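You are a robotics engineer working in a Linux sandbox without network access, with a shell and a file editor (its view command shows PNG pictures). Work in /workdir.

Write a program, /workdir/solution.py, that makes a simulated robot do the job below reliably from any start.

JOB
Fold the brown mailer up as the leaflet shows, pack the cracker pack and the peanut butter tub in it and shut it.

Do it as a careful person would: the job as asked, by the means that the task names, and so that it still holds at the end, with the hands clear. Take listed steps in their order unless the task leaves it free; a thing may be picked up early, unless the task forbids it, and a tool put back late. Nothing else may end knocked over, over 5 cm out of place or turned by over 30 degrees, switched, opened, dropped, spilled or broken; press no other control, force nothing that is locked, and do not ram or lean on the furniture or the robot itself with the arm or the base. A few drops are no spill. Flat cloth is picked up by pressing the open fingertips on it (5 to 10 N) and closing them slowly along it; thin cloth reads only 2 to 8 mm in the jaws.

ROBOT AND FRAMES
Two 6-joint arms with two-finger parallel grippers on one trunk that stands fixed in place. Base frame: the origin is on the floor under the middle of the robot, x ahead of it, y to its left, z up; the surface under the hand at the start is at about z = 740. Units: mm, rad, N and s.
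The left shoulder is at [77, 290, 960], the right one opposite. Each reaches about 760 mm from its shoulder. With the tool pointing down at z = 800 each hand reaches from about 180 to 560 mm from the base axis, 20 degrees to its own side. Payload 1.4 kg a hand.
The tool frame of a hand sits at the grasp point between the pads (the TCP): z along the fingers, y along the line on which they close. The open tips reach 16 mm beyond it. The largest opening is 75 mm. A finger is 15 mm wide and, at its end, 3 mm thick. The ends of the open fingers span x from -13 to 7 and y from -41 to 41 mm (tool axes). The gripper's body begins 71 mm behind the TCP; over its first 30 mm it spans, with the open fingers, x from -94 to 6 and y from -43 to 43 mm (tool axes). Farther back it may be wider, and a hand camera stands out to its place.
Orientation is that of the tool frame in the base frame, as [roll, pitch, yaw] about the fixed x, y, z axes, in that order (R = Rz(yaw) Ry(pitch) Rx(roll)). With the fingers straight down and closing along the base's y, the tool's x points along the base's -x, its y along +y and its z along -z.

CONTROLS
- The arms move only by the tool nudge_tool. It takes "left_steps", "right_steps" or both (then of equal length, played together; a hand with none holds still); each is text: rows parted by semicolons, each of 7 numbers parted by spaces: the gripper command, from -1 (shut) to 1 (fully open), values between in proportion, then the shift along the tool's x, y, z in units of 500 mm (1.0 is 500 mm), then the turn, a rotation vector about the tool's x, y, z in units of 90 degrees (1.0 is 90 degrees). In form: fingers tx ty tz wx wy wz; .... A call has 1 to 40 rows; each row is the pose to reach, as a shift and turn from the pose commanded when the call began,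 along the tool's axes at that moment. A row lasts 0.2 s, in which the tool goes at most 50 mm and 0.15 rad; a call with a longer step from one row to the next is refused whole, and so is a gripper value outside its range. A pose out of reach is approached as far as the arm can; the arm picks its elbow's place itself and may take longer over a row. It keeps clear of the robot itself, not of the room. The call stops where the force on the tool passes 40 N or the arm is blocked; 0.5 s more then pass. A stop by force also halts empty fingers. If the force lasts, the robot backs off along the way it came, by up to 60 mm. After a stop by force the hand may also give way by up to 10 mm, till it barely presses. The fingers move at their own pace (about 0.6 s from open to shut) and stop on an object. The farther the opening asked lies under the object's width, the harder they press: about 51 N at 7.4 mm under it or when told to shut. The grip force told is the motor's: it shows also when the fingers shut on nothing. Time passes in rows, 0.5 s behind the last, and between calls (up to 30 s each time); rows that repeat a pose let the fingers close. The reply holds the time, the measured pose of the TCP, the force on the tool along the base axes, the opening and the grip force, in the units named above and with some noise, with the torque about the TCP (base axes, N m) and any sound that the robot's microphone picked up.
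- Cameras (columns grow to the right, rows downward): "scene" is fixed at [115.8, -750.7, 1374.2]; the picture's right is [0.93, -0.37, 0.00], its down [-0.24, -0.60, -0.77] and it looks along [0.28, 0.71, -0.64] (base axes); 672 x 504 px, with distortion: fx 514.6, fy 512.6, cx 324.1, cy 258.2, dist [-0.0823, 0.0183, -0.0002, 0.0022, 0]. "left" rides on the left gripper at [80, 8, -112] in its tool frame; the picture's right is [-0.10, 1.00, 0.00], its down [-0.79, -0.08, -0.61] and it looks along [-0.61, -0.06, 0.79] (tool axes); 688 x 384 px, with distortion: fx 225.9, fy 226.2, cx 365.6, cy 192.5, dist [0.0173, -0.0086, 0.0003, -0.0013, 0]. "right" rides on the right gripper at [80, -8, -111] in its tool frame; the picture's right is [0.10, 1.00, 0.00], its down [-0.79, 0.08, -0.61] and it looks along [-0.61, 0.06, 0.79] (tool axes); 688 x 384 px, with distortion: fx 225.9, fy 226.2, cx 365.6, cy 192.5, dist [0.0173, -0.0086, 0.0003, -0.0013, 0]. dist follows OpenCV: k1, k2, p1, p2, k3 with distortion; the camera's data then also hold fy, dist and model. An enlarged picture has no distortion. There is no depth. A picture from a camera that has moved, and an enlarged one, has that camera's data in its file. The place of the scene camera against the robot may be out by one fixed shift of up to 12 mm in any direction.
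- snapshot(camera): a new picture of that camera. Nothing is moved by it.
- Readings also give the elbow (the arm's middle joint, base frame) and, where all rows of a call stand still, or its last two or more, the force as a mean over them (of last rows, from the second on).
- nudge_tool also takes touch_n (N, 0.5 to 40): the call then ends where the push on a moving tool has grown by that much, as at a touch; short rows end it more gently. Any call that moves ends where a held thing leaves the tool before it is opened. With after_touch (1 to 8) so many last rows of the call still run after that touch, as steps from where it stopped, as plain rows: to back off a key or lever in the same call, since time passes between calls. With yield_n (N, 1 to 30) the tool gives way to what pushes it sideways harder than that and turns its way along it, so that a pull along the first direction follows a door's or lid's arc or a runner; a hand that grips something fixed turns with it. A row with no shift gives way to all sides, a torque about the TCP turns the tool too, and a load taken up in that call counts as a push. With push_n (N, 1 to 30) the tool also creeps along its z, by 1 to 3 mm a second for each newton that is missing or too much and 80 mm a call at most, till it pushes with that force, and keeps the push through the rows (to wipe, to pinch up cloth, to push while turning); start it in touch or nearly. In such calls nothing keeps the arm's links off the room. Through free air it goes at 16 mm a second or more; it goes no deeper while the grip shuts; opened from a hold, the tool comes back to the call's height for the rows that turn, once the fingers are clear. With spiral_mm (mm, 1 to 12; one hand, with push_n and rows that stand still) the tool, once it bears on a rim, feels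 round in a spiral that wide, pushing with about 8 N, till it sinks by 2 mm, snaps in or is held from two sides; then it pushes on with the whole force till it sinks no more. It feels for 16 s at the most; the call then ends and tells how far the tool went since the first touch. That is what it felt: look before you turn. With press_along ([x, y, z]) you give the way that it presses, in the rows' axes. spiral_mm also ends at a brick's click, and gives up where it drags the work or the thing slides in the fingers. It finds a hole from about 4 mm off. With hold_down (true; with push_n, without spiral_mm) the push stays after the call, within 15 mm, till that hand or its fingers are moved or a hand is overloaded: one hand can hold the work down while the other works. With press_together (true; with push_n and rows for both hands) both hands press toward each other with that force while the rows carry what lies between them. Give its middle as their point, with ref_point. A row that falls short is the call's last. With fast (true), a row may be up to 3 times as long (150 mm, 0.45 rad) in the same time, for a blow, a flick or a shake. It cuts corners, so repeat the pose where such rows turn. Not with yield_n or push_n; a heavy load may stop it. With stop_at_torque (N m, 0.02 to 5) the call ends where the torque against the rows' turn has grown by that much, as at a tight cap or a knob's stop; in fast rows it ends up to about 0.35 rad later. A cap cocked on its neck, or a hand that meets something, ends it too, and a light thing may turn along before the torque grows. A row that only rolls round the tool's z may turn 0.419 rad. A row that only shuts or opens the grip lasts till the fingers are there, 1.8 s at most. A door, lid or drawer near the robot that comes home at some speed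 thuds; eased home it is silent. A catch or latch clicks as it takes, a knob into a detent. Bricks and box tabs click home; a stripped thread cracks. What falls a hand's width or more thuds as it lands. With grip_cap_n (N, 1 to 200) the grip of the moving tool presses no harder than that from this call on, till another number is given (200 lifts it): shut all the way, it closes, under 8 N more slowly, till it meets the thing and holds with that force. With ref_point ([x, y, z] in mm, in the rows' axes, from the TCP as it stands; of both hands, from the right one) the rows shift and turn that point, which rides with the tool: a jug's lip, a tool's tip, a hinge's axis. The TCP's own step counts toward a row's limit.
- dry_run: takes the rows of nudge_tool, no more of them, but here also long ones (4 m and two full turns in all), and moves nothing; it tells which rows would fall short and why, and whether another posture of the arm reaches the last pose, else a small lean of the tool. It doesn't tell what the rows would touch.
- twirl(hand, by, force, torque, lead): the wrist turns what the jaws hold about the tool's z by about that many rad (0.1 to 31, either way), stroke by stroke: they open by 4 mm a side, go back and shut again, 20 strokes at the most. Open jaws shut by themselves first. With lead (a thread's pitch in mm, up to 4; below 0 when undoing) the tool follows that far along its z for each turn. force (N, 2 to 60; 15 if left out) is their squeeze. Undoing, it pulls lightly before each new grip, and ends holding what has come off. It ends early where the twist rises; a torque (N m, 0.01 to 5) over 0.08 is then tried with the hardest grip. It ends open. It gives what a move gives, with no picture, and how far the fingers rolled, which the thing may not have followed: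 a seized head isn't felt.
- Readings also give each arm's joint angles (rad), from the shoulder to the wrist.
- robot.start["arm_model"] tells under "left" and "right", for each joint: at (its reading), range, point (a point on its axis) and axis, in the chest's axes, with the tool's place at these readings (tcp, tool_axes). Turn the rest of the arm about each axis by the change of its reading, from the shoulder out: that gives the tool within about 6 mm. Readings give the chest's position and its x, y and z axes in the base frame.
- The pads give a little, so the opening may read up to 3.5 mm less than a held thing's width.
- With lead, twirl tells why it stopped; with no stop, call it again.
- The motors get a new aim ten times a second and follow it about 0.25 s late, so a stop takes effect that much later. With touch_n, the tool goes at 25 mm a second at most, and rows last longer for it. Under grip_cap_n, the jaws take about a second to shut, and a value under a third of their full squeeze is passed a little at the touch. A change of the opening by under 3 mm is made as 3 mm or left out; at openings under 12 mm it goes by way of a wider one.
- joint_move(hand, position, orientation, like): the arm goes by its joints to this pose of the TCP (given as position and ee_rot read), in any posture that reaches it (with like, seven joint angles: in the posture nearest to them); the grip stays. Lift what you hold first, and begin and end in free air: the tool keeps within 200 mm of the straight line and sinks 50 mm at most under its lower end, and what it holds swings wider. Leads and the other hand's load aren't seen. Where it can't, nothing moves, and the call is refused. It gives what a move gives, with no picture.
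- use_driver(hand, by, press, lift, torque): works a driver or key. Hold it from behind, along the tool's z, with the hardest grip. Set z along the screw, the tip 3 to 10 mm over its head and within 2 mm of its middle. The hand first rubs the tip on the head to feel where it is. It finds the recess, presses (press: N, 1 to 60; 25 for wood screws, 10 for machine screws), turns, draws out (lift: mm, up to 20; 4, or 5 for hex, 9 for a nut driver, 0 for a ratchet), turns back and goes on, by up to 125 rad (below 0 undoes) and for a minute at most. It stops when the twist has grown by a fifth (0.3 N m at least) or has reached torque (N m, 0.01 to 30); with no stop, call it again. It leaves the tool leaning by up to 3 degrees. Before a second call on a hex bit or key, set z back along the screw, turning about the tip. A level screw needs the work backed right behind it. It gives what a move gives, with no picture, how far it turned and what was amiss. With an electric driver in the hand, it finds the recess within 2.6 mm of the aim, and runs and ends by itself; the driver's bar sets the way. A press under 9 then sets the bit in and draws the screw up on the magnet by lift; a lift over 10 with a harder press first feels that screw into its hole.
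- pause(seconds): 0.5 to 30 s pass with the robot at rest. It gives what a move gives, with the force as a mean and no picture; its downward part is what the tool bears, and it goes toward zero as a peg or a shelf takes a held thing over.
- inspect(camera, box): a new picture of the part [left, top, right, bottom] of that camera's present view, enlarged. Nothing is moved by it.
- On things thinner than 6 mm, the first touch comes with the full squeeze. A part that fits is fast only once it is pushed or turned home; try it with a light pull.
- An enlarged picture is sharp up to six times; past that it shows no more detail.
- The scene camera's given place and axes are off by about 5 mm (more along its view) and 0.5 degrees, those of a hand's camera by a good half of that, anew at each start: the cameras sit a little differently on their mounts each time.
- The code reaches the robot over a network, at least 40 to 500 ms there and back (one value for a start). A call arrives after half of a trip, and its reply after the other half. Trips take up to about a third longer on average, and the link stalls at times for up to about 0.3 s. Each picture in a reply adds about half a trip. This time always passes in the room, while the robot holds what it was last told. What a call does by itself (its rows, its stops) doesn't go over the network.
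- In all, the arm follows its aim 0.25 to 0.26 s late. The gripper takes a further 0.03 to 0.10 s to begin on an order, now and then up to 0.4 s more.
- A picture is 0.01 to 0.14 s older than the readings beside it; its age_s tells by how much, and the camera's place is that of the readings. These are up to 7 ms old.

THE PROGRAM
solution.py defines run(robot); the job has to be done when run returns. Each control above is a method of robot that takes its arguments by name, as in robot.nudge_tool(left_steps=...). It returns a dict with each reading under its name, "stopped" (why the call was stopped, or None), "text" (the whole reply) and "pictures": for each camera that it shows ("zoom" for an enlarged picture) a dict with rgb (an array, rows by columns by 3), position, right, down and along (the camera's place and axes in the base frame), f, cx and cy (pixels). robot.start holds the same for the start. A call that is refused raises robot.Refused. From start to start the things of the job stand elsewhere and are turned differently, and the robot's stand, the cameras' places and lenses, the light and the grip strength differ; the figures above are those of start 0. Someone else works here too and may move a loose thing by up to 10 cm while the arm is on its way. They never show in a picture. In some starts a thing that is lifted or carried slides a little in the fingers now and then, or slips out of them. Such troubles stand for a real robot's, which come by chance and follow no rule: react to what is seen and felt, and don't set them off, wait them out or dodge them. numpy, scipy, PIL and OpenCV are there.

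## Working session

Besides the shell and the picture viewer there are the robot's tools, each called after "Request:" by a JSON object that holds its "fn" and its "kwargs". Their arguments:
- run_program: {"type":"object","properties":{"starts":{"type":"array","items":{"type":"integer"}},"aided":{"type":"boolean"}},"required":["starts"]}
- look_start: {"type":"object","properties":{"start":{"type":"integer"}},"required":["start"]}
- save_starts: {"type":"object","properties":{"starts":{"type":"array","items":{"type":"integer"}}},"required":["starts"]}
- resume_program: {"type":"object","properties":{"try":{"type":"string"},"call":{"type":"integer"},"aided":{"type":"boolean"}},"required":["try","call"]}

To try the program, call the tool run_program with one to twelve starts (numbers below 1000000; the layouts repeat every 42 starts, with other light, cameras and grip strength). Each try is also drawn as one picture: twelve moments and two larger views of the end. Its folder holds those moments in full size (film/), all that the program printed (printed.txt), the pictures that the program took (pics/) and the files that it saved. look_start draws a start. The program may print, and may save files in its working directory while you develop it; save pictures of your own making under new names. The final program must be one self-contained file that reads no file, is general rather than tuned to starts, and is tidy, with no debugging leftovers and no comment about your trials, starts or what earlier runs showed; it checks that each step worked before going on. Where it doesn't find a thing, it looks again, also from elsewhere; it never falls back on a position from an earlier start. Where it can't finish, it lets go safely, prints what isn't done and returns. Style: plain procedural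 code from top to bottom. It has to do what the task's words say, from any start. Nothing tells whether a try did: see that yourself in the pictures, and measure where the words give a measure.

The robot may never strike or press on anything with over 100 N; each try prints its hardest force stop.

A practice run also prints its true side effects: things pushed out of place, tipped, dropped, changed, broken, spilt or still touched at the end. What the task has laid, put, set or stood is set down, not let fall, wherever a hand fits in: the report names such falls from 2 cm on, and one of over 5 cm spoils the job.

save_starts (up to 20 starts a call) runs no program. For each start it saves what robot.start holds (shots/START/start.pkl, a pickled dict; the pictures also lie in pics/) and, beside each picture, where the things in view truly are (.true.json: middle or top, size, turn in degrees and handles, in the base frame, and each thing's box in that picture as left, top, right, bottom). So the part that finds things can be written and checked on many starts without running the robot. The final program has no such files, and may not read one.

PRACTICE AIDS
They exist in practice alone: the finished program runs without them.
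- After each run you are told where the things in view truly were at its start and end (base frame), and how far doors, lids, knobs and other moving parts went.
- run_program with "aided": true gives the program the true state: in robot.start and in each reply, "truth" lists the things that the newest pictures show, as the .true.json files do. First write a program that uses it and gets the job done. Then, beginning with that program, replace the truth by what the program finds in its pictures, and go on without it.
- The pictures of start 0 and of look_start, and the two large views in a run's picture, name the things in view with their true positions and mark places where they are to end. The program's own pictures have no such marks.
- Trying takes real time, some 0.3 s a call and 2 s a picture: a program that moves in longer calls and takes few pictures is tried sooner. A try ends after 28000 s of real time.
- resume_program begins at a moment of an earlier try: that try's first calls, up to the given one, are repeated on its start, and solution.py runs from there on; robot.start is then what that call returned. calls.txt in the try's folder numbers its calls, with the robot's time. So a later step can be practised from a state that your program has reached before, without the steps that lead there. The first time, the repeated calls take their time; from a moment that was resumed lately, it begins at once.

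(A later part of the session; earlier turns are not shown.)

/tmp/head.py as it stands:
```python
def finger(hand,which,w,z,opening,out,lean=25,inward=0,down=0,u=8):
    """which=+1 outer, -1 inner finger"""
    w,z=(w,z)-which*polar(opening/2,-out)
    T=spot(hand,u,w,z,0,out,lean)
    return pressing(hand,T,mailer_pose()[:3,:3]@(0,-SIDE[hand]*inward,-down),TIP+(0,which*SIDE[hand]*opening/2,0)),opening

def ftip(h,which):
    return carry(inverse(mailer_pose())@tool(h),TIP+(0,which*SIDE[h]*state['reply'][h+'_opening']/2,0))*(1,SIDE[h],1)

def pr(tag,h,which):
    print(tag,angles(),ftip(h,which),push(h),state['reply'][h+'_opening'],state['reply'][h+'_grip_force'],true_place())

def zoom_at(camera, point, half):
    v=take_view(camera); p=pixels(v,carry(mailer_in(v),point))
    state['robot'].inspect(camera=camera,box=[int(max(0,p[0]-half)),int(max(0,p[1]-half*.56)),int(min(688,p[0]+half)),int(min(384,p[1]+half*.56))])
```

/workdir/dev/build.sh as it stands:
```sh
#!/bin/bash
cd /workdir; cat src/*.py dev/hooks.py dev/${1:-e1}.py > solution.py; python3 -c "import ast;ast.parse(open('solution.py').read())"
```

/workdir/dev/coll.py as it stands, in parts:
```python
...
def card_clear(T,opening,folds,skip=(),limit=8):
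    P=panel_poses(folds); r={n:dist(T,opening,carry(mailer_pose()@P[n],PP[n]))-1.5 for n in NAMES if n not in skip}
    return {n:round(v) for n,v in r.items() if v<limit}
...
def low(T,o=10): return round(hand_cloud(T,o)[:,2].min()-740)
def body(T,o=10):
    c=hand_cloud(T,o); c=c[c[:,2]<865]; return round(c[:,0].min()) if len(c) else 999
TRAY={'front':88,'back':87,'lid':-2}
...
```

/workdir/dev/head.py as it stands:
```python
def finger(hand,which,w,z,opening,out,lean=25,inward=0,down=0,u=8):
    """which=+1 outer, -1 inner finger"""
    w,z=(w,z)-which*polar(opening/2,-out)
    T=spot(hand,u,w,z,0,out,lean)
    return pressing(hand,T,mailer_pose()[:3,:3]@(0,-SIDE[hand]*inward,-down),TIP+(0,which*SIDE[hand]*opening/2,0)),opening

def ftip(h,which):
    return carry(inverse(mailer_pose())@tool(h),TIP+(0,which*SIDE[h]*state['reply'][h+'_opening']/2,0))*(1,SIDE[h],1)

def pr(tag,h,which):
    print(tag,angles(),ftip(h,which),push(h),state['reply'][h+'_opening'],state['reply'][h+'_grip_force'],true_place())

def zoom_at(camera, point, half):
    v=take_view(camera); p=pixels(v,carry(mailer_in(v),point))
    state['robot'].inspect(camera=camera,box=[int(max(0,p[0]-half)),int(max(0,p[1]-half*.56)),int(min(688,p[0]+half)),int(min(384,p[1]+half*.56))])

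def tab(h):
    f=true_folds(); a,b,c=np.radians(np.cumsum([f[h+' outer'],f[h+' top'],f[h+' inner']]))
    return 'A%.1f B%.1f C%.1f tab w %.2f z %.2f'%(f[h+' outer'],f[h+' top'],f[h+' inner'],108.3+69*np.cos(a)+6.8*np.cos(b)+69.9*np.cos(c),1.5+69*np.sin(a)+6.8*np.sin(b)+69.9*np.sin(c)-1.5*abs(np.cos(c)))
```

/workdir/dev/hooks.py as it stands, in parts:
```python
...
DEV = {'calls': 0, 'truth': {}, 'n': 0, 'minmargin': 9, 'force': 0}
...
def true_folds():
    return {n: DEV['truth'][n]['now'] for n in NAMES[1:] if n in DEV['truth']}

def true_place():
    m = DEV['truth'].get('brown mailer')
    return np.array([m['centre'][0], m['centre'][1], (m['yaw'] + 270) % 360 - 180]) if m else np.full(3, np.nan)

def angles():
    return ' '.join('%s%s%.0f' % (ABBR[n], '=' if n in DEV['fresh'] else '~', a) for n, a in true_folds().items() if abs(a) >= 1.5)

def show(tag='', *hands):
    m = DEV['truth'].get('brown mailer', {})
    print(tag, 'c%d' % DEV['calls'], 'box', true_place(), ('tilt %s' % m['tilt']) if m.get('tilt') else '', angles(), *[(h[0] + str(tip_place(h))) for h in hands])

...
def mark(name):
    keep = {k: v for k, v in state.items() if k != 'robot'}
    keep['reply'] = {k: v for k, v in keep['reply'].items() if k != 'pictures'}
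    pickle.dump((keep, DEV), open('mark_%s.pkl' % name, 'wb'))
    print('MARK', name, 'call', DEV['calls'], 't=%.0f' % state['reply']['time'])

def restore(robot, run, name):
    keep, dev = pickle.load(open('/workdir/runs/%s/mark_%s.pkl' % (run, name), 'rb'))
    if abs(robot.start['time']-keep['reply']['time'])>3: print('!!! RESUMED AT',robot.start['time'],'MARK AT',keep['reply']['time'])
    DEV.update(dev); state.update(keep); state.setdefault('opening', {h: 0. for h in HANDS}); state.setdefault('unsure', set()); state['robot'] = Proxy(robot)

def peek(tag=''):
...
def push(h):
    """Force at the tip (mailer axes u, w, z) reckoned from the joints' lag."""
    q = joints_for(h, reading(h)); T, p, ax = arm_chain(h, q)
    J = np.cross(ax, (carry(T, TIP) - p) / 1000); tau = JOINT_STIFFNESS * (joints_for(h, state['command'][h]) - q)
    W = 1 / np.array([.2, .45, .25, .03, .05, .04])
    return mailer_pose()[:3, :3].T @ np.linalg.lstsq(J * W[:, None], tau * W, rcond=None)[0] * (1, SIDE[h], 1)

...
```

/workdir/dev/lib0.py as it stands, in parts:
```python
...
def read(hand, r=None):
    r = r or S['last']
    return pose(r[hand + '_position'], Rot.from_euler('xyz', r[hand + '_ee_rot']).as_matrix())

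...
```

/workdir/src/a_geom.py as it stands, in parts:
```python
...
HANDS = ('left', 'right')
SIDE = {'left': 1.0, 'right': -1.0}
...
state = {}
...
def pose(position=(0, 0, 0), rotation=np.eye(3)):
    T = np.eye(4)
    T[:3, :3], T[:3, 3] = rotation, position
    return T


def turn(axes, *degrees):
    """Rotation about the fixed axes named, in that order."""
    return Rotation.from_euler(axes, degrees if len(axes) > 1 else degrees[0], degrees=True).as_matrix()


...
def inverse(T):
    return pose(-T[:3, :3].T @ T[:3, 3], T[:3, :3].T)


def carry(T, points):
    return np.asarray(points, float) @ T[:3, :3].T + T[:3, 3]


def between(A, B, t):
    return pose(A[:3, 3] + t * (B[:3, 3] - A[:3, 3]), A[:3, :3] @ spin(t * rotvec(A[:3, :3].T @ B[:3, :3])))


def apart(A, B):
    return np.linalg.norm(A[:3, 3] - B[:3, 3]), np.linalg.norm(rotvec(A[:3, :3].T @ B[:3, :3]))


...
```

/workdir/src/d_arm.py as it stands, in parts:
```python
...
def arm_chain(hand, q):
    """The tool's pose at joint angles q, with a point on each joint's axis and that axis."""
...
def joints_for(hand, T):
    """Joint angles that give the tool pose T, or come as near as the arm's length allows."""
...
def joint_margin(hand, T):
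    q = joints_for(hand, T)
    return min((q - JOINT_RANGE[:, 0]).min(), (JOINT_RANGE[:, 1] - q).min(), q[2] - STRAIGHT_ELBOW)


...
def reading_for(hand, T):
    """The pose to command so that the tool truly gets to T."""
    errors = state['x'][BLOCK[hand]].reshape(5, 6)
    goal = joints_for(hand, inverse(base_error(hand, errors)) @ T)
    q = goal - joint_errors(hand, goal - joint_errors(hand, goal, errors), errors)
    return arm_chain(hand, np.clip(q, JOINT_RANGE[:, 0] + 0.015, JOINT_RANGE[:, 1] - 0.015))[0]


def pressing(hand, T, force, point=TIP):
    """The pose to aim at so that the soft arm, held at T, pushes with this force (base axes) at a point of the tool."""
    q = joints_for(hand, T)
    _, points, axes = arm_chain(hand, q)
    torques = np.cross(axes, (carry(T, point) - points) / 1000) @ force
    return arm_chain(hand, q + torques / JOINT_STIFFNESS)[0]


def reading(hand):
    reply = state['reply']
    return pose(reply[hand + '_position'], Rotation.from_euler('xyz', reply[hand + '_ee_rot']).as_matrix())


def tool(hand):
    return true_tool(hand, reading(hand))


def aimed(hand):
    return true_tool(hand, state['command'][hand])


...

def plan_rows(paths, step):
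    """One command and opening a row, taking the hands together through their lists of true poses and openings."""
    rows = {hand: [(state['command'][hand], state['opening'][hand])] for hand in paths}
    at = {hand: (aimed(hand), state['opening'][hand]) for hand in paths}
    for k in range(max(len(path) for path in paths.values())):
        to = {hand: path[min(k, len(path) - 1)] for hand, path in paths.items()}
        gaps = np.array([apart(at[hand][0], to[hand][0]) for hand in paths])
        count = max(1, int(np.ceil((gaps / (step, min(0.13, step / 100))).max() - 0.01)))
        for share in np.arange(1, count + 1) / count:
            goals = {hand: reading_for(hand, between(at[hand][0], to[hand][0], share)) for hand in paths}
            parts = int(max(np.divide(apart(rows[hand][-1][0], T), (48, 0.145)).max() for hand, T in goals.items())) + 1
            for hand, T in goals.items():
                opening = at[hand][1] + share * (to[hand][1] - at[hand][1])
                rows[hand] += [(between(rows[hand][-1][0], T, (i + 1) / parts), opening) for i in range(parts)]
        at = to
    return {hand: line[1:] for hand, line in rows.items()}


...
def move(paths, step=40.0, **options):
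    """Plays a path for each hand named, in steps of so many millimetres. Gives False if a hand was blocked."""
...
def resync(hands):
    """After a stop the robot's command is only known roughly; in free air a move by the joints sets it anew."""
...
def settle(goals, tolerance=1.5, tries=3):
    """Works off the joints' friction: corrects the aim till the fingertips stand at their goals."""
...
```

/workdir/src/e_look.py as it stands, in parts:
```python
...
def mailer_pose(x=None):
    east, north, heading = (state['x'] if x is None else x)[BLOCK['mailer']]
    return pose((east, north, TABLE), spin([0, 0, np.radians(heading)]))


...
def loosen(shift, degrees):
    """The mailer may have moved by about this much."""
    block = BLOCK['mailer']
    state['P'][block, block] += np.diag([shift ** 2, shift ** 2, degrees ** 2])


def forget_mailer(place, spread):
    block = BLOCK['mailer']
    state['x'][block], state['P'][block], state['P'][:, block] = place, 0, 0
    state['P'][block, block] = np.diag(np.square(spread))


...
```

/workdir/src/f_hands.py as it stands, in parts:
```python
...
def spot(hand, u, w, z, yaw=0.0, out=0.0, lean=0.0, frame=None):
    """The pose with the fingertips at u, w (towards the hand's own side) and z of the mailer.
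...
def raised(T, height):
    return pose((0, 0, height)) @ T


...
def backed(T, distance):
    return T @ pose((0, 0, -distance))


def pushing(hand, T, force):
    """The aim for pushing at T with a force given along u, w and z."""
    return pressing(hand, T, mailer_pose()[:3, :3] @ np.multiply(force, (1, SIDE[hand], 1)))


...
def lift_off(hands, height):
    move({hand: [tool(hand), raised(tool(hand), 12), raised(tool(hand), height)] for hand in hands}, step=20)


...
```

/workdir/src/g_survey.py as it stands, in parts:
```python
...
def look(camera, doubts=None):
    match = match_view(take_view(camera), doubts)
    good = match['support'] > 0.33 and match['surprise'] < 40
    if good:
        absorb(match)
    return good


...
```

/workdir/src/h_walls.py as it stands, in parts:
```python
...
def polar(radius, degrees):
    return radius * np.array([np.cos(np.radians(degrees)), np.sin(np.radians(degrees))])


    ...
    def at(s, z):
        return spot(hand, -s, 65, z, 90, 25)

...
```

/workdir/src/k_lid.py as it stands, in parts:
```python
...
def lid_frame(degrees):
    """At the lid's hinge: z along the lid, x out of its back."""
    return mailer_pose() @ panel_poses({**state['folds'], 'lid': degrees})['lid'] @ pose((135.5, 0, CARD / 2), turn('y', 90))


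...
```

Request:
{"fn": "resume_program", "kwargs": {"try": "063_start16", "call": 293, "aided": true}}

```text
start 16: the program ran to its end; ended at 543 s after 16 calls; force stops 0; side effects: taster lid is still touched; taster right dust is still touched; taster left dust is still touched; taster left roll is still touched; picture: runs/065_start16/film.png
truly, at the start (base frame, mm): brown mailer middle [317.0, -63.0, 741.0], turned -121.0 degrees; cracker pack middle [428.0, -468.0, 749.0], turned 176.0 degrees; brown mailer inside top [321.0, -65.0, 743.0], turned -121.0 degrees; peanut butter tub middle [460.0, 274.0, 752.0], turned -111.0 degrees; brown mailer left front ear middle [302.0, 104.0, 741.0], turned to -0.0 degrees (shut 90.0, open 0.0); brown mailer left outer wall middle [392.0, 60.0, 741.0], turned to 0.0 degrees (shut 90.0, open 0.0); brown mailer left wall top middle [411.0, 92.0, 741.0], turned to 0.0 degrees (shut 90.0, open 0.0); brown mailer left inner wall middle [431.0, 124.0, 741.0], turned to 0.0 degrees (shut 90.0, open 0.0); brown mailer front wall middle [231.0, -10.0, 741.0], turned to 0.0 degrees (shut 90.0, open 0.0); brown mailer right outer wall middle [243.0, -185.0, 741.0], turned to 0.0 degrees (shut 90.0, open 0.0); brown mailer right back ear middle [333.0, -230.0, 741.0], turned to 0.0 degrees (shut 90.0, open 0.0); brown mailer left back ear middle [473.0, 1.0, 741.0], turned to 0.0 degrees (shut 90.0, open 0.0); brown mailer right wall top middle [223.0, -217.0, 741.0], turned to 0.0 degrees (shut 90.0, open 0.0); brown mailer right inner wall middle [204.0, -249.0, 741.0], turned to 0.0 degrees (shut 90.0, open 0.0); brown mailer right front ear middle [162.0, -126.0, 741.0], turned to -0.0 degrees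 (shut 90.0, open 0.0); brown mailer back wall middle [404.0, -115.0, 741.0], turned to -0.0 degrees (shut 90.0, open 0.0)
truly, at the end (base frame, mm): brown mailer middle [331.0, -17.0, 741.0], turned -84.0 degrees; cracker pack middle [428.0, -468.0, 749.0], turned 176.0 degrees; brown mailer inside top [335.0, -16.0, 743.0], turned -84.0 degrees; peanut butter tub middle [460.0, 274.0, 752.0], turned -111.0 degrees; brown mailer right lid wing middle [373.0, -98.0, 873.0], turned to 115.7 degrees (shut 90.0, open 0.0); brown mailer left lid wing middle [354.0, 73.0, 873.0], turned to 112.4 degrees (shut 90.0, open 0.0); brown mailer right wall top middle [342.0, -121.0, 811.0], turned to 81.0 degrees (shut 90.0, open 0.0); brown mailer left wall top middle [319.0, 88.0, 811.0], turned to 80.1 degrees (shut 90.0, open 0.0); brown mailer left inner wall middle [320.0, 84.0, 778.0], turned to 99.2 degrees (shut 90.0, open 0.0); brown mailer right inner wall middle [342.0, -117.0, 778.0], turned to 98.4 degrees (shut 90.0, open 0.0); brown mailer left outer wall middle [319.0, 91.0, 776.0], turned to 89.7 degrees (shut 90.0, open 0.0); brown mailer right outer wall middle [342.0, -124.0, 776.0], turned to 89.7 degrees (shut 90.0, open 0.0); brown mailer right front ear middle [305.0, -125.0, 775.0], turned to 89.6 degrees (shut 90.0, open 0.0); brown mailer lid middle [387.0, -10.0, 875.0], turned to 6.4 degrees (shut 90.0, open 0.0); brown mailer back wall middle [396.0, -10.0, 776.0], turned to 91.1 degrees (shut 90.0, open 0.0); brown mailer tuck flap middle [352.0, -14.0, 954.0], turned to 53.7 degrees (shut 90.0, open 0.0)
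truly, parts that move: brown mailer left front ear turns from 90 (shut) to 0 (open) degrees: -0 at the start, -0 to 89.6 on the way, 89.6 at the end; brown mailer left outer wall turns from 90 (shut) to 0 (open) degrees: 0 at the start, 0 to 89.7 on the way, 89.7 at the end; brown mailer left wall top turns from 90 (shut) to 0 (open) degrees: 0 at the start, 0 to 80.1 on the way, 80.1 at the end; brown mailer left inner wall turns from 90 (shut) to 0 (open) degrees: 0 at the start, 0 to 99.2 on the way, 99.2 at the end; brown mailer front wall turns from 90 (shut) to 0 (open) degrees: 0 at the start, 0 to 89.5 on the way, 89.5 at the end; brown mailer right outer wall turns from 90 (shut) to 0 (open) degrees: 0 at the start, 0 to 89.7 on the way, 89.7 at the end; brown mailer right back ear turns from 90 (shut) to 0 (open) degrees: 0 at the start, 0 to 0 on the way, 0 at the end; brown mailer left back ear turns from 90 (shut) to 0 (open) degrees: 0 at the start, 0 to 0 on the way, 0 at the end
beside c295 box [390.  -8.   5.]  F=89 B=90 T=54 lfe~90 lbe~90 lo=90 lt=80 li=99 lw=57 rfe~90 rbe~90 ro=90 rt=81 ri=98 rw=71 l[ 64.3 167.4 167.4] r[ 58.9 162.1 163.9]
astride c298 box [390.  -8.   5.]  F=89 B=90 T=54 lfe~90 lbe~90 lo=90 lt=80 li=99 lw=57 rfe~90 rbe~90 ro=90 rt=81 ri=98 rw=71 l[ 62.8 129.9 146.2] r[ 58.8 125.4 146. ]
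wing 0.33 c299 box [390.  -8.   5.]  F=89 B=90 T=54 lfe~90 lbe~90 lo=90 lt=80 li=99 lw=66 rfe~90 rbe~90 ro=90 rt=81 ri=98 rw=71 l[ 57.2 116.  146.4] r[ 53.6 111.2 145.6]
wing 0.66 c300 box [388. -10.   5.]  F=89 B=90 T=54 lfe~90 lbe~90 lo=90 lt=80 li=99 lw=91 rfe~90 rbe~90 ro=90 rt=81 ri=98 rw=94 l[ 52.5  98.7 147.3] r[ 53.   96.1 145.5]
wing 0.85 c301 box [395. -10.   6.]  F=89 B=90 T=54 lfe~90 lbe~90 lo=90 lt=80 li=99 lw=105 rfe~90 rbe~90 ro=90 rt=81 ri=98 rw=104 l[ 50.2  87.2 147.8] r[ 51.6  87.7 146.8]
wing 1 c302 box [390.  -8.   5.]  F=89 B=90 T=54 lfe~90 lbe~90 lo=90 lt=80 li=99 lw=122 rfe~90 rbe~90 ro=90 rt=81 ri=98 rw=115 l[ 48.9  80.6 147.5] r[ 49.   79.8 147. ]
lid 0 c303 box [388.  -9.   5.]  F=89 B=90 T=54 lfe~90 lbe~90 lo=90 lt=80 li=99 lw=117 rfe~90 rbe~90 ro=90 rt=81 ri=98 rw=113 l[ 45.2  83.9 136.5] r[ 46.4  83.1 137.3]
      [-0.1 -1.  -1.2] [-1.  -0.5 -0.7]
lid 10 c304 box [372. -11.   6.]  F=90 B=91 L=3 T=54 lfe~90 lbe~90 lo=90 lt=80 li=99 lw=112 rfe~90 rbe~90 ro=90 rt=81 ri=98 rw=112 l[ 26.6  86.4 125.9] r[ 27.9  84.5 125.9]
      [ 0.6 -2.1 -1.2] [-0.1 -1.1 -0.5]
lid 20 c305 box [355. -14.   6.]  F=90 B=91 L=6 T=54 lfe~90 lbe~90 lo=90 lt=80 li=99 lw=111 rfe~90 rbe~90 ro=90 rt=81 ri=98 rw=114 l[ 10.5  87.7 115.6] r[ 12.6  86.  117.8]
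      [-0.3 -0.5  0.1] [ 0.4 -2.2 -1.5]
lid 30 c306 box [344. -15.   6.]  F=90 B=91 L=6 T=54 lfe~90 lbe~90 lo=90 lt=80 li=99 lw=109 rfe~90 rbe~90 ro=90 rt=81 ri=98 rw=115 l[  4.4  90.  106.7] r[  6.6  87.8 111.4]
      [-1.  -0.1  0.9] [ 0.8 -2.9 -1.6]
lid 40 c307 box [336. -16.   6.]  F=90 B=91 L=5 T=54 lfe~90 lbe~90 lo=90 lt=80 li=99 lw=108 rfe~90 rbe~90 ro=90 rt=81 ri=98 rw=112 l[  0.3  91.7 100.3] r[  2.3  90.2 104.6]
      [-0.3 -1.6  0. ] [ 0.7 -3.6 -2.2]
lid 50 c308 box [331. -17.   6.]  F=90 B=91 L=6 T=54 lfe~90 lbe~90 lo=90 lt=80 li=99 lw=112 rfe~90 rbe~90 ro=90 rt=81 ri=98 rw=116 l[ 0.5 91.9 93.1] r[ 1.6 90.9 96.6]
      [-0.5 -1.9 -0.7] [ 0.1 -2.9 -1.7]
PEEK down c309 box [331. -17.   6.]  F~90 B=91 L=6 T=54 lfe~90 lbe~90 lo=90 lt=80 li=99 lw=112 rfe=90 rbe~90 ro=90 rt=81 ri=98 rw=116
MARK down call 309 t=543
```

```bash
cd /workdir; cat dev/head.py - > dev/e1.py <<'E'

def lid_push(hand, T, lid, inward, along, closing):
    F = lid_frame(lid)[:3, :3] @ (-closing, -SIDE[hand] * inward, -along)
    return pressing(hand, T, F)

def wing_jaws(hand,lid,wing,behind,inward=0,along=0,closing=0):
    w,depth=polar(36,wing)+(97,0)+polar(4,wing-90)
    return lid_push(hand,spot(hand,(behind-depth)/2,w,72,90,68,frame=lid_frame(lid)),lid,inward,along,closing),behind+depth

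def corner_jaws(hand,lid,flap,reach=39,press=0,w=15):
    frame=lid_frame(lid)@pose((0,0,128.5),turn('y',90-flap/2))
    half,depth=polar(reach,flap/2)+polar(1.5,flap/2-90)
    return pressing(hand,spot(hand,0,w,-depth,90,22,frame=frame),-press*frame[:3,2]),min(75,2*half)

def run(robot):
    restore(robot,'063_start16','ready')
    state['folds']=true_folds(); state['command']['left']=reading('left'); resync(HANDS)
    lid=state['folds']['lid']; W={h:state['folds'][h+' wing']-22 for h in HANDS}
    G={h:wing_jaws(h,lid,W[h],12) for h in HANDS}
    move({h:[(backed(G[h][0],70),G[h][1]),backed(G[h][0],40)] for h in HANDS}); show('beside','left','right')
    move(G,step=15); settle({h:G[h][0] for h in HANDS}); show('astride','left','right')
    move({h:[wing_jaws(h,lid,W[h]+t*(118-W[h]),b,2*t) for t,b in ((.33,12),(.66,12),(.85,10),(1,2))] for h in HANDS},step=6); show('wing','left','right')
    move({h:[wing_jaws(h,lid,a,1.5) for a in (135,150,165)] for h in HANDS},step=6); show('wing','left','right')
    move({h:[(aimed(h),0)]*4 for h in HANDS}); show('shut','left','right'); print([state['reply'][h+'_opening'] for h in HANDS])
    for l in (0,10,20,30,40,50,58):
        move({h:(wing_jaws(h,l,172,1.5,0,6*np.cos(np.radians(l)),2*min(1,l/20))[0],0) for h in HANDS},step=8); show('lid %s'%l,'left','right'); print('     ',push('left'),push('right'))
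    mark('down')
    move({h:[(wing_jaws(h,l,172,1.5)[0],0) for l in (50,45)] for h in HANDS},step=8); show('back')
    move({h:[wing_jaws(h,45,a,2) for a in (160,140,120,100,70)] for h in HANDS},step=8); show('open')
    move({h:backed(aimed(h),60) for h in HANDS},step=15)
    move({k:spot(k,-60,150,160,20,20,15) for k in HANDS}); peek('wings in')
    loosen(5,2); state['folds']=true_folds()
    for k in HANDS: look(k,{'lid':5,'flap':5})
    mark('in')
    h='right'; lid=state['folds']['lid']; flap=state['folds']['flap']
    G=corner_jaws(h,lid,flap)[0]
    move({h:(backed(G,50),75)}); move({h:G},step=10); show('corner',h)
    l=max(lid+5,48)
    move({h:corner_jaws(h,l,flap,press=1)},step=6); show('preload',h)
    for a in (70,85,100,118):
        move({h:corner_jaws(h,l,a,press=1)},step=5); show('flap %s'%a,h)
    for l in (56,63,70):
        move({h:corner_jaws(h,l,118,press=1)},step=6); show('lid %s'%l,h)
    peek(); mark('tucked')
E
dev/build.sh
```

```text
(no output)
```

Request:
{"fn": "resume_program", "kwargs": {"try": "063_start16", "call": 293, "aided": true}}

```text
start 16: the program ran to its end; ended at 575 s after 33 calls; force stops 0; side effects: taster lid is still touched; picture: runs/066_start16/film.png
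truly, at the start (base frame, mm): brown mailer middle [317.0, -63.0, 741.0], turned -121.0 degrees; cracker pack middle [428.0, -468.0, 749.0], turned 176.0 degrees; brown mailer inside top [321.0, -65.0, 743.0], turned -121.0 degrees; peanut butter tub middle [460.0, 274.0, 752.0], turned -111.0 degrees; brown mailer left front ear middle [302.0, 104.0, 741.0], turned to -0.0 degrees (shut 90.0, open 0.0); brown mailer left outer wall middle [392.0, 60.0, 741.0], turned to 0.0 degrees (shut 90.0, open 0.0); brown mailer left wall top middle [411.0, 92.0, 741.0], turned to 0.0 degrees (shut 90.0, open 0.0); brown mailer left inner wall middle [431.0, 124.0, 741.0], turned to 0.0 degrees (shut 90.0, open 0.0); brown mailer front wall middle [231.0, -10.0, 741.0], turned to 0.0 degrees (shut 90.0, open 0.0); brown mailer right outer wall middle [243.0, -185.0, 741.0], turned to 0.0 degrees (shut 90.0, open 0.0); brown mailer right back ear middle [333.0, -230.0, 741.0], turned to 0.0 degrees (shut 90.0, open 0.0); brown mailer left back ear middle [473.0, 1.0, 741.0], turned to 0.0 degrees (shut 90.0, open 0.0); brown mailer right wall top middle [223.0, -217.0, 741.0], turned to 0.0 degrees (shut 90.0, open 0.0); brown mailer right inner wall middle [204.0, -249.0, 741.0], turned to 0.0 degrees (shut 90.0, open 0.0); brown mailer right front ear middle [162.0, -126.0, 741.0], turned to -0.0 degrees (shut 90.0, open 0.0); brown mailer back wall middle [404.0, -115.0, 741.0], turned to -0.0 degrees (shut 90.0, open 0.0)
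truly, at the end (base frame, mm): brown mailer middle [318.0, -18.0, 741.0], turned -117.0 degrees; cracker pack middle [428.0, -468.0, 749.0], turned 176.0 degrees; brown mailer inside top [322.0, -20.0, 743.0], turned -117.0 degrees; peanut butter tub middle [460.0, 274.0, 752.0], turned -111.0 degrees; brown mailer lid middle [327.0, -23.0, 844.0], turned to 57.6 degrees (shut 90.0, open 0.0); brown mailer back wall middle [377.0, -48.0, 776.0], turned to 91.1 degrees (shut 90.0, open 0.0); brown mailer right lid wing middle [273.0, -97.0, 823.0], turned to 102.8 degrees (shut 90.0, open 0.0); brown mailer right wall top middle [270.0, -112.0, 811.0], turned to 81.0 degrees (shut 90.0, open 0.0); brown mailer left lid wing middle [356.0, 65.0, 823.0], turned to 102.8 degrees (shut 90.0, open 0.0); brown mailer right back ear middle [302.0, -128.0, 774.0], turned to 89.6 degrees (shut 90.0, open 0.0); brown mailer tuck flap middle [251.0, 16.0, 870.0], turned to 45.4 degrees (shut 90.0, open 0.0); brown mailer right inner wall middle [272.0, -109.0, 778.0], turned to 98.3 degrees (shut 90.0, open 0.0); brown mailer left wall top middle [366.0, 75.0, 811.0], turned to 80.2 degrees (shut 90.0, open 0.0); brown mailer right outer wall middle [269.0, -115.0, 776.0], turned to 89.7 degrees (shut 90.0, open 0.0); brown mailer front wall middle [259.0, 12.0, 776.0], turned to 89.5 degrees (shut 90.0, open 0.0); brown mailer left inner wall middle [364.0, 72.0, 778.0], turned to 99.1 degrees (shut 90.0, open 0.0)
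truly, parts that move: brown mailer left front ear turns from 90 (shut) to 0 (open) degrees: -0 at the start, -0 to 89.6 on the way, 89.6 at the end; brown mailer left outer wall turns from 90 (shut) to 0 (open) degrees: 0 at the start, 0 to 89.7 on the way, 89.7 at the end; brown mailer left wall top turns from 90 (shut) to 0 (open) degrees: 0 at the start, 0 to 80.2 on the way, 80.2 at the end; brown mailer left inner wall turns from 90 (shut) to 0 (open) degrees: 0 at the start, 0 to 99.2 on the way, 99.1 at the end; brown mailer front wall turns from 90 (shut) to 0 (open) degrees: 0 at the start, 0 to 89.5 on the way, 89.5 at the end; brown mailer right outer wall turns from 90 (shut) to 0 (open) degrees: 0 at the start, 0 to 89.7 on the way, 89.7 at the end; brown mailer right back ear turns from 90 (shut) to 0 (open) degrees: 0 at the start, 0 to 89.6 on the way, 89.6 at the end; brown mailer left back ear turns from 90 (shut) to 0 (open) degrees: 0 at the start, 0 to 0 on the way, 0 at the end
99 lw=172 rfe~90 rbe~90 ro=90 rt=81 ri=98 rw=172 l[ 11.2  72.2 105.6] r[  9.9  74.  106.8]
      [ 4.2 -6.8 -6. ] [ 6.8 -8.5 -6. ]
MARK down call 308 t=544
back c309 box [399. -19.   4.]  F=90 B=91 L=47 T=45 lfe~90 lbe~90 lo=90 lt=80 li=99 lw=172 rfe~90 rbe~90 ro=90 rt=81 ri=98 rw=172
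open c310 box [391. -30.  -1.]  F=90 B=91 L=36 T=45 lfe~90 lbe~90 lo=90 lt=80 li=99 lw=103 rfe~90 rbe~90 ro=90 rt=81 ri=98 rw=104
  LIMIT call 311 right [-0.12, 0.33, 2.36, 0.29, 0.27, -2.22] in run 1260
PEEK wings in c313 box [389. -35.  -3.]  F=90 B=91 L=30 T=45 lfe~90 lbe~90 lo=90 lt=80 li=99 lw=103 rfe~90 rbe~90 ro=90 rt=81 ri=98 rw=103
  look 314 left ok sup 0.80 surp 40 est-true [-4.6  6.3  1.4] L=31(30) T=44(45)
  look 315 right ok sup 0.77 surp 1 est-true [-5.4  6.   1.3] L=30(30) T=45(45)
MARK in call 315 t=555
  LIMIT call 316 right [0.43, 1.11, 0.38, 2.05, 0.96, -1.12] in run 1267
  LIMIT call 317 right [0.49, 1.09, 0.54, 1.88, 0.93, -1.05] in run 1267
corner c317 box [389.  -4.  -8.]  F~90 B=91 L=28 T=45 lfe=90 lbe~90 lo=90 lt=80 li=99 lw=103 rfe~90 rbe~90 ro=90 rt=81 ri=98 rw=103 r[ 59.3 -24.  144. ]
preload c318 box [318. -19. -27.]  F~90 B=91 L=35 T=45 lfe=90 lbe~90 lo=90 lt=80 li=99 lw=103 rfe~90 rbe~90 ro=90 rt=81 ri=98 rw=103 r[-36.3  15.3 138.8]
flap 70 c319 box [318. -19. -27.]  F=90 B=91 L=39 T=45 lfe=90 lbe~90 lo=90 lt=80 li~99 lw=103 rfe~90 rbe~90 ro=90 rt=81 ri=98 rw=103 r[-34.2  16.  132.3]
flap 85 c320 box [318. -19. -27.]  F=90 B=91 L=40 T=45 lfe=90 lbe~90 lo=90 lt=80 li~99 lw=103 rfe~90 rbe~90 ro=90 rt=81 ri=98 rw=103 r[-30.7  16.1 129. ]
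flap 100 c321 box [318. -18. -27.]  F=90 B=91 L=38 T=45 lfe=90 lbe~90 lo=90 lt=80 li~99 lw=103 rfe~90 rbe~90 ro=90 rt=81 ri=98 rw=103 r[-25.7  16.2 125.5]
flap 118 c322 box [318. -18. -27.]  F=90 B=91 L=34 T=45 lfe=90 lbe~90 lo~90 lt=80 li=99 lw=103 rfe~90 rbe~90 ro=90 rt=81 ri=98 rw=103 r[-20.7  16.6 122.3]
lid 56 c323 box [318. -18. -27.]  F=90 B=91 L=43 T=45 lfe=90 lbe~90 lo~90 lt=80 li=99 lw=103 rfe~90 rbe~90 ro=90 rt=81 ri=98 rw=103 r[-22.1  14.3 114.8]
lid 63 c324 box [318. -18. -27.]  F=90 B=91 L=50 T=45 lfe=90 lbe~90 lo~90 lt=80 li=99 lw=103 rfe~90 rbe~90 ro=90 rt=81 ri=98 rw=103 r[-22.1  12.8 109.6]
lid 70 c325 box [318. -18. -27.]  F=90 B=91 L=58 T=45 lfe=90 lbe~90 lo~90 lt=80 li=99 lw=103 rfe~90 rbe~90 ro=90 rt=81 ri=98 rw=103 r[-21.9  10.2 105.5]
PEEK  c326 box [318. -18. -27.]  F=90 B=91 L=58 T=45 lfe=90 lbe~90 lo~90 lt=80 li=99 lw=103 rfe~90 rbe~90 ro=90 rt=81 ri=98 rw=103
MARK tucked call 326 t=575
```

```bash
cd /workdir; head -26 runs/066_start16/printed.txt | sed 's/lfe.90 lbe.90 lo.90 lt.80 li.99//; s/rfe.90 rbe.90 ro.90 rt.81 ri.98//'
```

```text
  LIMIT call 295 right [-0.09, 0.8, 1.26, 1.53, 0.43, -2.07] in run 1250
beside c295 box [390.  -8.   5.]  F=89 B=90 T=54  lw=57  rw=71 l[ 64.5 167.3 157.7] r[ 59.5 162.6 155.4]
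astride c298 box [390.  -8.   5.]  F=89 B=90 T=54  lw=57  rw=71 l[ 63.3 128.8 142.1] r[ 59.2 124.4 142.1]
wing c299 box [392. -14.   5.]  F=89 B=90 T=54  lw=108  rw=119 l[ 50.3  83.1 142.7] r[ 51.4  82.9 143. ]
wing c300 box [394. -20.   4.]  F=90 B=90 T=54  lw=144  rw=162 l[ 63.9  71.9 140.9] r[ 62.2  73.3 140.7]
shut c301 box [391. -20.   5.]  F=90 B=90 T=47  lw=172  rw=172 l[ 64.8  72.1 140.8] r[ 62.4  73.  141. ]
[4.2, 6.5]
lid 0 c302 box [392. -20.   5.]  F=90 B=90 T=46  lw=172  rw=172 l[ 65.7  72.5 138.9] r[ 64.3  73.6 138.5]
      [ 0.6 -4.7 -6.5] [ 0.3 -3.7 -6.6]
lid 10 c303 box [392. -20.   5.]  F=90 B=90 L=9 T=46  lw=172  rw=172 l[ 54.   72.3 137.8] r[ 52.3  73.9 137.3]
      [ 1.9 -6.9 -8.2] [ 1.8 -5.4 -8. ]
lid 20 c304 box [392. -20.   5.]  F=90 B=90 L=19 T=46  lw=172  rw=172 l[ 42.2  72.2 135.1] r[ 41.1  74.1 134. ]
      [ 3.3 -9.  -9.6] [ 2.7 -6.7 -8.8]
lid 30 c305 box [393. -20.   5.] tilt 1 F=90 B=90 L=31 T=46  lw=172  rw=172 l[ 32.1  72.6 129.6] r[ 31.   73.7 129.1]
      [  5.6 -11.1 -10.4] [ 4.2 -7.3 -8.8]
lid 40 c306 box [393. -20.   5.] tilt 1 F=90 B=90 L=41 T=46  lw=172  rw=172 l[ 23.1  72.6 122.6] r[ 21.7  74.1 122. ]
      [  6.3 -10.5  -8.8] [ 5.8 -8.5 -8.9]
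lid 50 c307 box [395. -20.   5.] tilt 1 F=90 B=90 L=51 T=46  lw=172  rw=172 l[ 15.6  72.5 113.7] r[ 14.   73.8 113.4]
      [ 5.3 -8.1 -6.3] [ 6.5 -8.8 -8.1]
  LIMIT call 308 left [0.42, 0.64, 2.79, -1.51, 0.92, -1.2] in run 1256
lid 58 c308 box [396. -20.   5.] tilt 1 F=90 B=90 L=59 T=45  lw=172  rw=172 l[ 11.2  72.2 105.6] r[  9.9  74.  106.8]
      [ 4.2 -6.8 -6. ] [ 6.8 -8.5 -6. ]
MARK down call 308 t=544
back c309 box [399. -19.   4.]  F=90 B=91 L=47 T=45  lw=172  rw=172
open c310 box [391. -30.  -1.]  F=90 B=91 L=36 T=45  lw=103  rw=104
  LIMIT call 311 right [-0.12, 0.33, 2.36, 0.29, 0.27, -2.22] in run 1260
```

View /workdir/runs/066_start16/film.png

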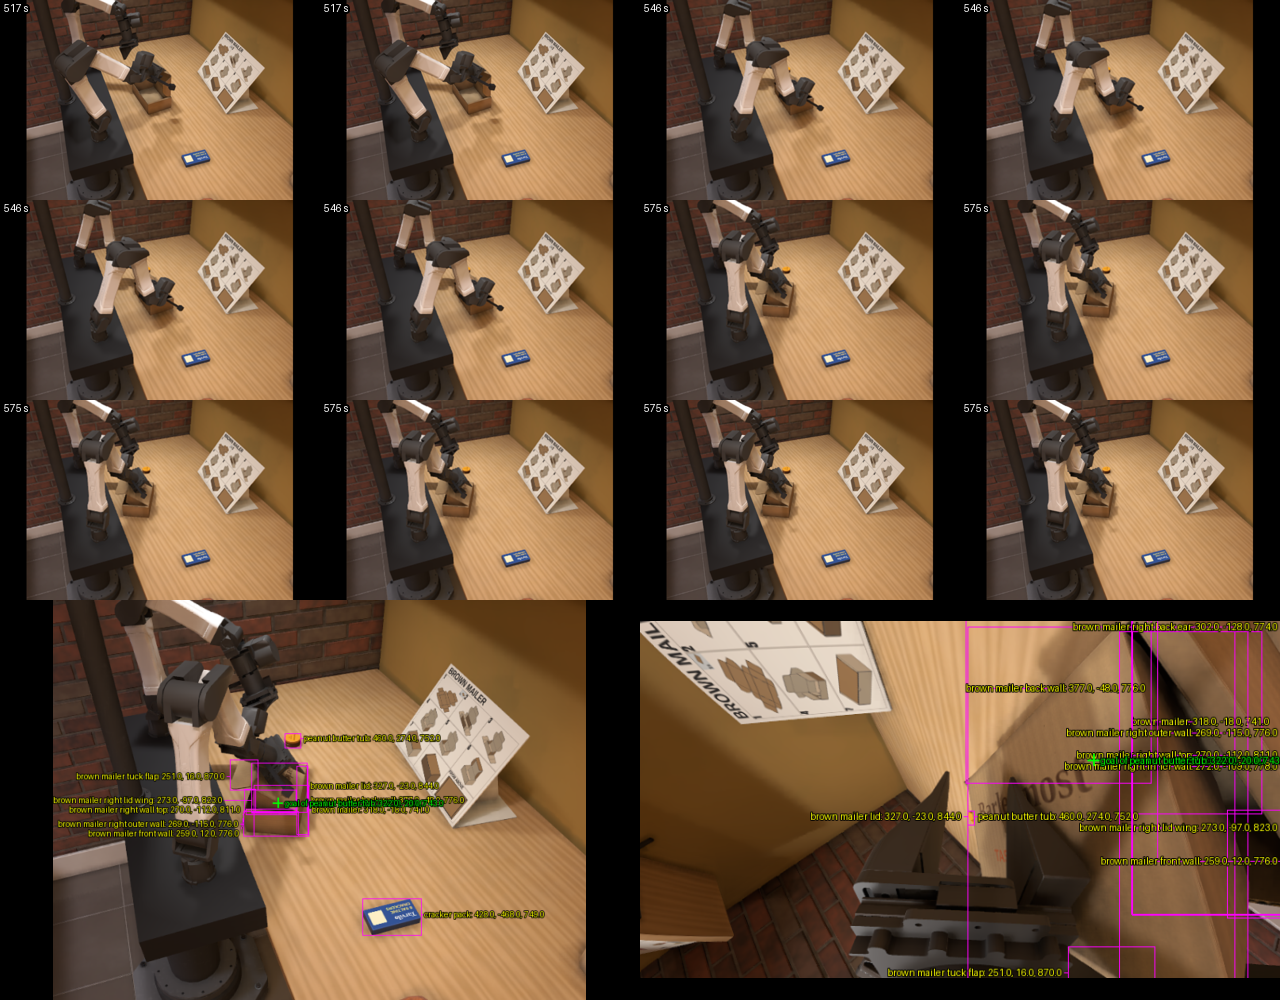

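```bash
cd /workdir; python3 - <<'E'
s=open('src/d_arm.py').read()
s=s.replace('''def plan_rows(paths, step):''','''def on_the_way(hand, A, B, share):
    """A pose on the straight line from A to B; wide turns are made as the joints would make them."""
    T = between(A, B, share)
    if apart(A, B)[1] > 0.5 and share < 1:
        T[:3, :3] = arm_chain(hand, (1 - share) * joints_for(hand, A) + share * joints_for(hand, B))[0][:3, :3]
    return T


def plan_rows(paths, step):''')
s=s.replace("reading_for(hand, between(at[hand][0], to[hand][0], share))","reading_for(hand, on_the_way(hand, at[hand][0], to[hand][0], share))")
open('src/d_arm.py','w').write(s)
E
cat > /tmp/t4.py <<'E'
import sys; sys.path.insert(0,'/workdir/dev')
from coll import *
def corner_jaws(hand,lid,flap,reach=39,w=15,out=22,lean=0):
    frame=lid_frame(lid)@pose((0,0,128.5),turn('y',90-flap/2))
    half,depth=polar(reach,flap/2)+polar(1.5,flap/2-90)
    return spot(hand,0,w,-depth,90,out,lean,frame=frame),min(75,2*half)
for X in (370,400):
  state['x'][66:]=(X,0,0); state['folds']=dict(TRAY)
  for out,w in ((22,15),(40,25),(55,45)):
    print('X',X,'out',out)
    for lid,flap in ((30,46),(45,46),(55,46),(55,118),(70,118)):
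        T,o=corner_jaws('right',lid,flap,w=w,out=out)
        f=dict(state['folds'],lid=lid,flap=flap,**{'right wing':103})
        print('  ',lid,flap,'o%.0f'%o,'m%.2f %.2f'%(joint_margin('right',T),joint_margin('right',backed(T,40))),np.round(joints_for('right',T),2).tolist(),card_clear(T,o,f),low(T,o),body(T,o))
E
python3 /tmp/t4.py
```

```text
X 370 out 22
   30 46 o73 m-0.46 -0.53 [0.53, 1.19, 0.38, 1.99, 0.89, -1.05] {'lid': -2, 'flap': -1} 147 999
   45 46 o73 m0.14 -0.05 [0.61, 0.77, 1.1, 1.4, 1.01, -0.91] {'lid': -2, 'flap': -1} 135 999
   55 46 o73 m0.47 0.32 [0.67, 0.57, 1.46, 1.06, 1.11, -0.84] {'lid': -2, 'flap': -1} 124 370
   55 118 o43 m0.98 0.97 [0.85, 0.23, 2.08, 0.3, 1.57, -0.79] {'lid': -1, 'flap': -1} 108 321
   70 118 o43 m0.70 0.65 [0.98, 0.23, 2.35, -0.13, 1.81, -0.81] {'lid': -1, 'flap': -1} 78 265
X 370 out 40
   30 46 o73 m-0.07 -0.34 [0.42, 0.92, 0.92, 1.61, 0.66, -1.03] {'lid': -2, 'flap': -2} 146 999
   45 46 o73 m0.49 0.30 [0.49, 0.56, 1.51, 1.05, 0.77, -0.92] {'lid': -2, 'flap': -2} 133 999
   55 46 o73 m0.80 0.63 [0.54, 0.39, 1.8, 0.73, 0.86, -0.86] {'lid': -2, 'flap': -2} 122 370
   55 118 o43 m0.71 0.68 [0.69, 0.11, 2.35, -0.03, 1.24, -0.9] {'lid': -1, 'flap': -1} 107 319
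   70 118 o43 m0.44 0.36 [0.8, 0.15, 2.61, -0.52, 1.45, -0.95] {'lid': -1, 'flap': -1} 77 265
X 370 out 55
   30 46 o73 m0.24 -0.01 [0.31, 0.72, 1.35, 1.29, 0.47, -1.02] {'lid': -2, 'flap': -3} 141 999
   45 46 o73 m0.52 0.51 [0.36, 0.44, 1.8, 0.78, 0.55, -0.92] {'lid': -2, 'flap': -3} 123 362
   55 46 o73 m0.59 0.56 [0.39, 0.3, 2.06, 0.47, 0.62, -0.88] {'lid': -2, 'flap': -3} 108 305
   55 118 o43 m0.53 0.50 [0.49, 0.1, 2.53, -0.3, 0.9, -0.97] {'lid': -1, 'flap': -1} 90 315
   70 118 o43 m0.29 0.21 [0.57, 0.22, 2.76, -0.84, 1.04, -1.04] {'lid': -1, 'flap': -1} 62 264
X 400 out 22
   30 46 o73 m-0.46 -0.53 [0.5, 1.21, 0.38, 2.0, 0.91, -1.08] {'lid': -2, 'flap': -1} 147 999
   45 46 o73 m-0.00 -0.28 [0.57, 0.92, 0.83, 1.54, 1.02, -0.96] {'lid': -2, 'flap': -1} 135 999
   55 46 o73 m0.39 0.23 [0.63, 0.67, 1.29, 1.15, 1.11, -0.89] {'lid': -2, 'flap': -1} 124 400
   55 118 o43 m1.07 1.06 [0.79, 0.31, 1.99, 0.33, 1.54, -0.85] {'lid': -1, 'flap': -1} 108 351
   70 118 o43 m0.77 0.72 [0.9, 0.29, 2.28, -0.13, 1.77, -0.87] {'lid': -1, 'flap': -1} 78 295
X 400 out 40
   30 46 o73 m-0.35 -0.46 [0.4, 1.2, 0.39, 1.89, 0.67, -1.07] {'lid': -2, 'flap': -2} 146 999
   45 46 o73 m0.38 0.20 [0.45, 0.68, 1.32, 1.15, 0.77, -0.96] {'lid': -2, 'flap': -2} 133 999
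   55 46 o73 m0.72 0.55 [0.5, 0.49, 1.65, 0.82, 0.85, -0.91] {'lid': -2, 'flap': -2} 122 400
   55 118 o43 m0.81 0.78 [0.63, 0.19, 2.25, 0.0, 1.2, -0.94] {'lid': -1, 'flap': -1} 107 349
   70 118 o43 m0.53 0.44 [0.73, 0.22, 2.52, -0.49, 1.39, -0.99] {'lid': -1, 'flap': -1} 77 295
X 400 out 55
   30 46 o73 m0.10 -0.16 [0.29, 0.86, 1.11, 1.43, 0.47, -1.07] {'lid': -2, 'flap': -3} 141 999
   45 46 o73 m0.51 0.41 [0.33, 0.55, 1.63, 0.89, 0.55, -0.97] {'lid': -2, 'flap': -3} 123 392
   55 46 o73 m0.58 0.56 [0.36, 0.41, 1.91, 0.56, 0.61, -0.93] {'lid': -2, 'flap': -3} 108 335
   55 118 o43 m0.64 0.62 [0.44, 0.19, 2.41, -0.25, 0.86, -1.01] {'lid': -1, 'flap': -1} 90 345
   70 118 o43 m0.40 0.32 [0.51, 0.28, 2.65, -0.77, 0.99, -1.08] {'lid': -1, 'flap': -1} 62 294
```

```bash
cd /workdir; python3 - <<'E'
s=open('dev/e1.py').read()
s=s[:s.index('def run(robot):')]
s=s.replace("press=0,w=15","press=0,w=20").replace("-depth,90,22,frame","-depth,90,35,frame")
s+='''def run(robot):
    restore(robot,'066_start16','down')
    h,k='right','left'
    forget_mailer(true_place()+(-5,4,1.2),(2,2,1)); state['folds']=true_folds()
    move({h:(wing_jaws(h,55,172,1.5)[0],0),k:(pushing(k,wing_jaws(k,55,172,1.5)[0],(0,0,-8)),0)},step=8); show('back')
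    move({h:[wing_jaws(h,55,a,8) for a in (160,140,120,100,80)]},step=8); show('open')
    move({h:backed(aimed(h),40)},step=15)
    lid=55; flap=true_folds()['flap']
    G=corner_jaws(h,lid,flap)[0]
    move({h:[raised(aimed(h),70),(backed(G,50),75)]}); loosen(3,2); look(h,{'lid':5,'flap':5}); lid=state['folds']['lid']; flap=state['folds']['flap']
    G=corner_jaws(h,lid,flap)[0]
    move({h:G},step=10); show('corner',h)
    move({h:corner_jaws(h,lid,flap,press=1.5)},step=6); show('preload',h)
    for a in (60,75,90,105,120):
        move({h:corner_jaws(h,lid,a,press=1.5)},step=5); show('flap %s'%a,h)
    mark('corner')
    move({k:[tool(k)]*2},step=8)
    move({k:[wing_jaws(k,lid,a,8) for a in (160,140,120,100,80)]},step=8); show('open')
    move({k:backed(aimed(k),40)},step=15); move({k:raised(aimed(k),70)})
    for l in (60,65,70):
        move({h:corner_jaws(h,l,120,press=1)},step=6); show('lid %s'%l,h)
    peek(); mark('tucked')
    def on_lid(l,s=85): return spot(k,*carry(inverse(mailer_pose())@lid_frame(l),(1.5,60,s)),20,25,10)
    move({k:(raised(on_lid(70),50),0)}); move({k:[on_lid(70),pushing(k,on_lid(72),(0,0,-2.5))]},step=6); show('holds',k)
    move({h:[tool(h),(raised(tool(h),8),60),(raised(tool(h),20),75),raised(tool(h),80)]},step=6); show('free',k)
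    for l in (78,84,90):
        move({k:pushing(k,on_lid(l),(0,0,-5))},step=5); show('press %s'%l,k)
    move({k:[pushing(k,on_lid(90),(0,0,-10))]*10},step=5); show('press',k)
    lift_off([k],80); peek('shut'); state['robot'].pause(seconds=20); peek('later')
'''
open('dev/e1.py','w').write(s)
s=open('dev/hooks.py').read()
s=s.replace("for n, a in true_folds().items() if abs(a) >= 1.5)","for n, a in true_folds().items() if abs(a) >= 1.5 and not (n in DEV.get('done', {}) and abs(a - DEV['done'][n]) < 3))")
open('dev/hooks.py','w').write(s)
s=open('dev/e1.py').read()
s=s.replace("    h,k='right','left'\n","    h,k='right','left'; DEV['done']={n:a for n,a in true_folds().items() if ' ' in n and 'wing' not in n}\n")
open('dev/e1.py','w').write(s)
E
dev/build.sh
```

```text
(no output)
```

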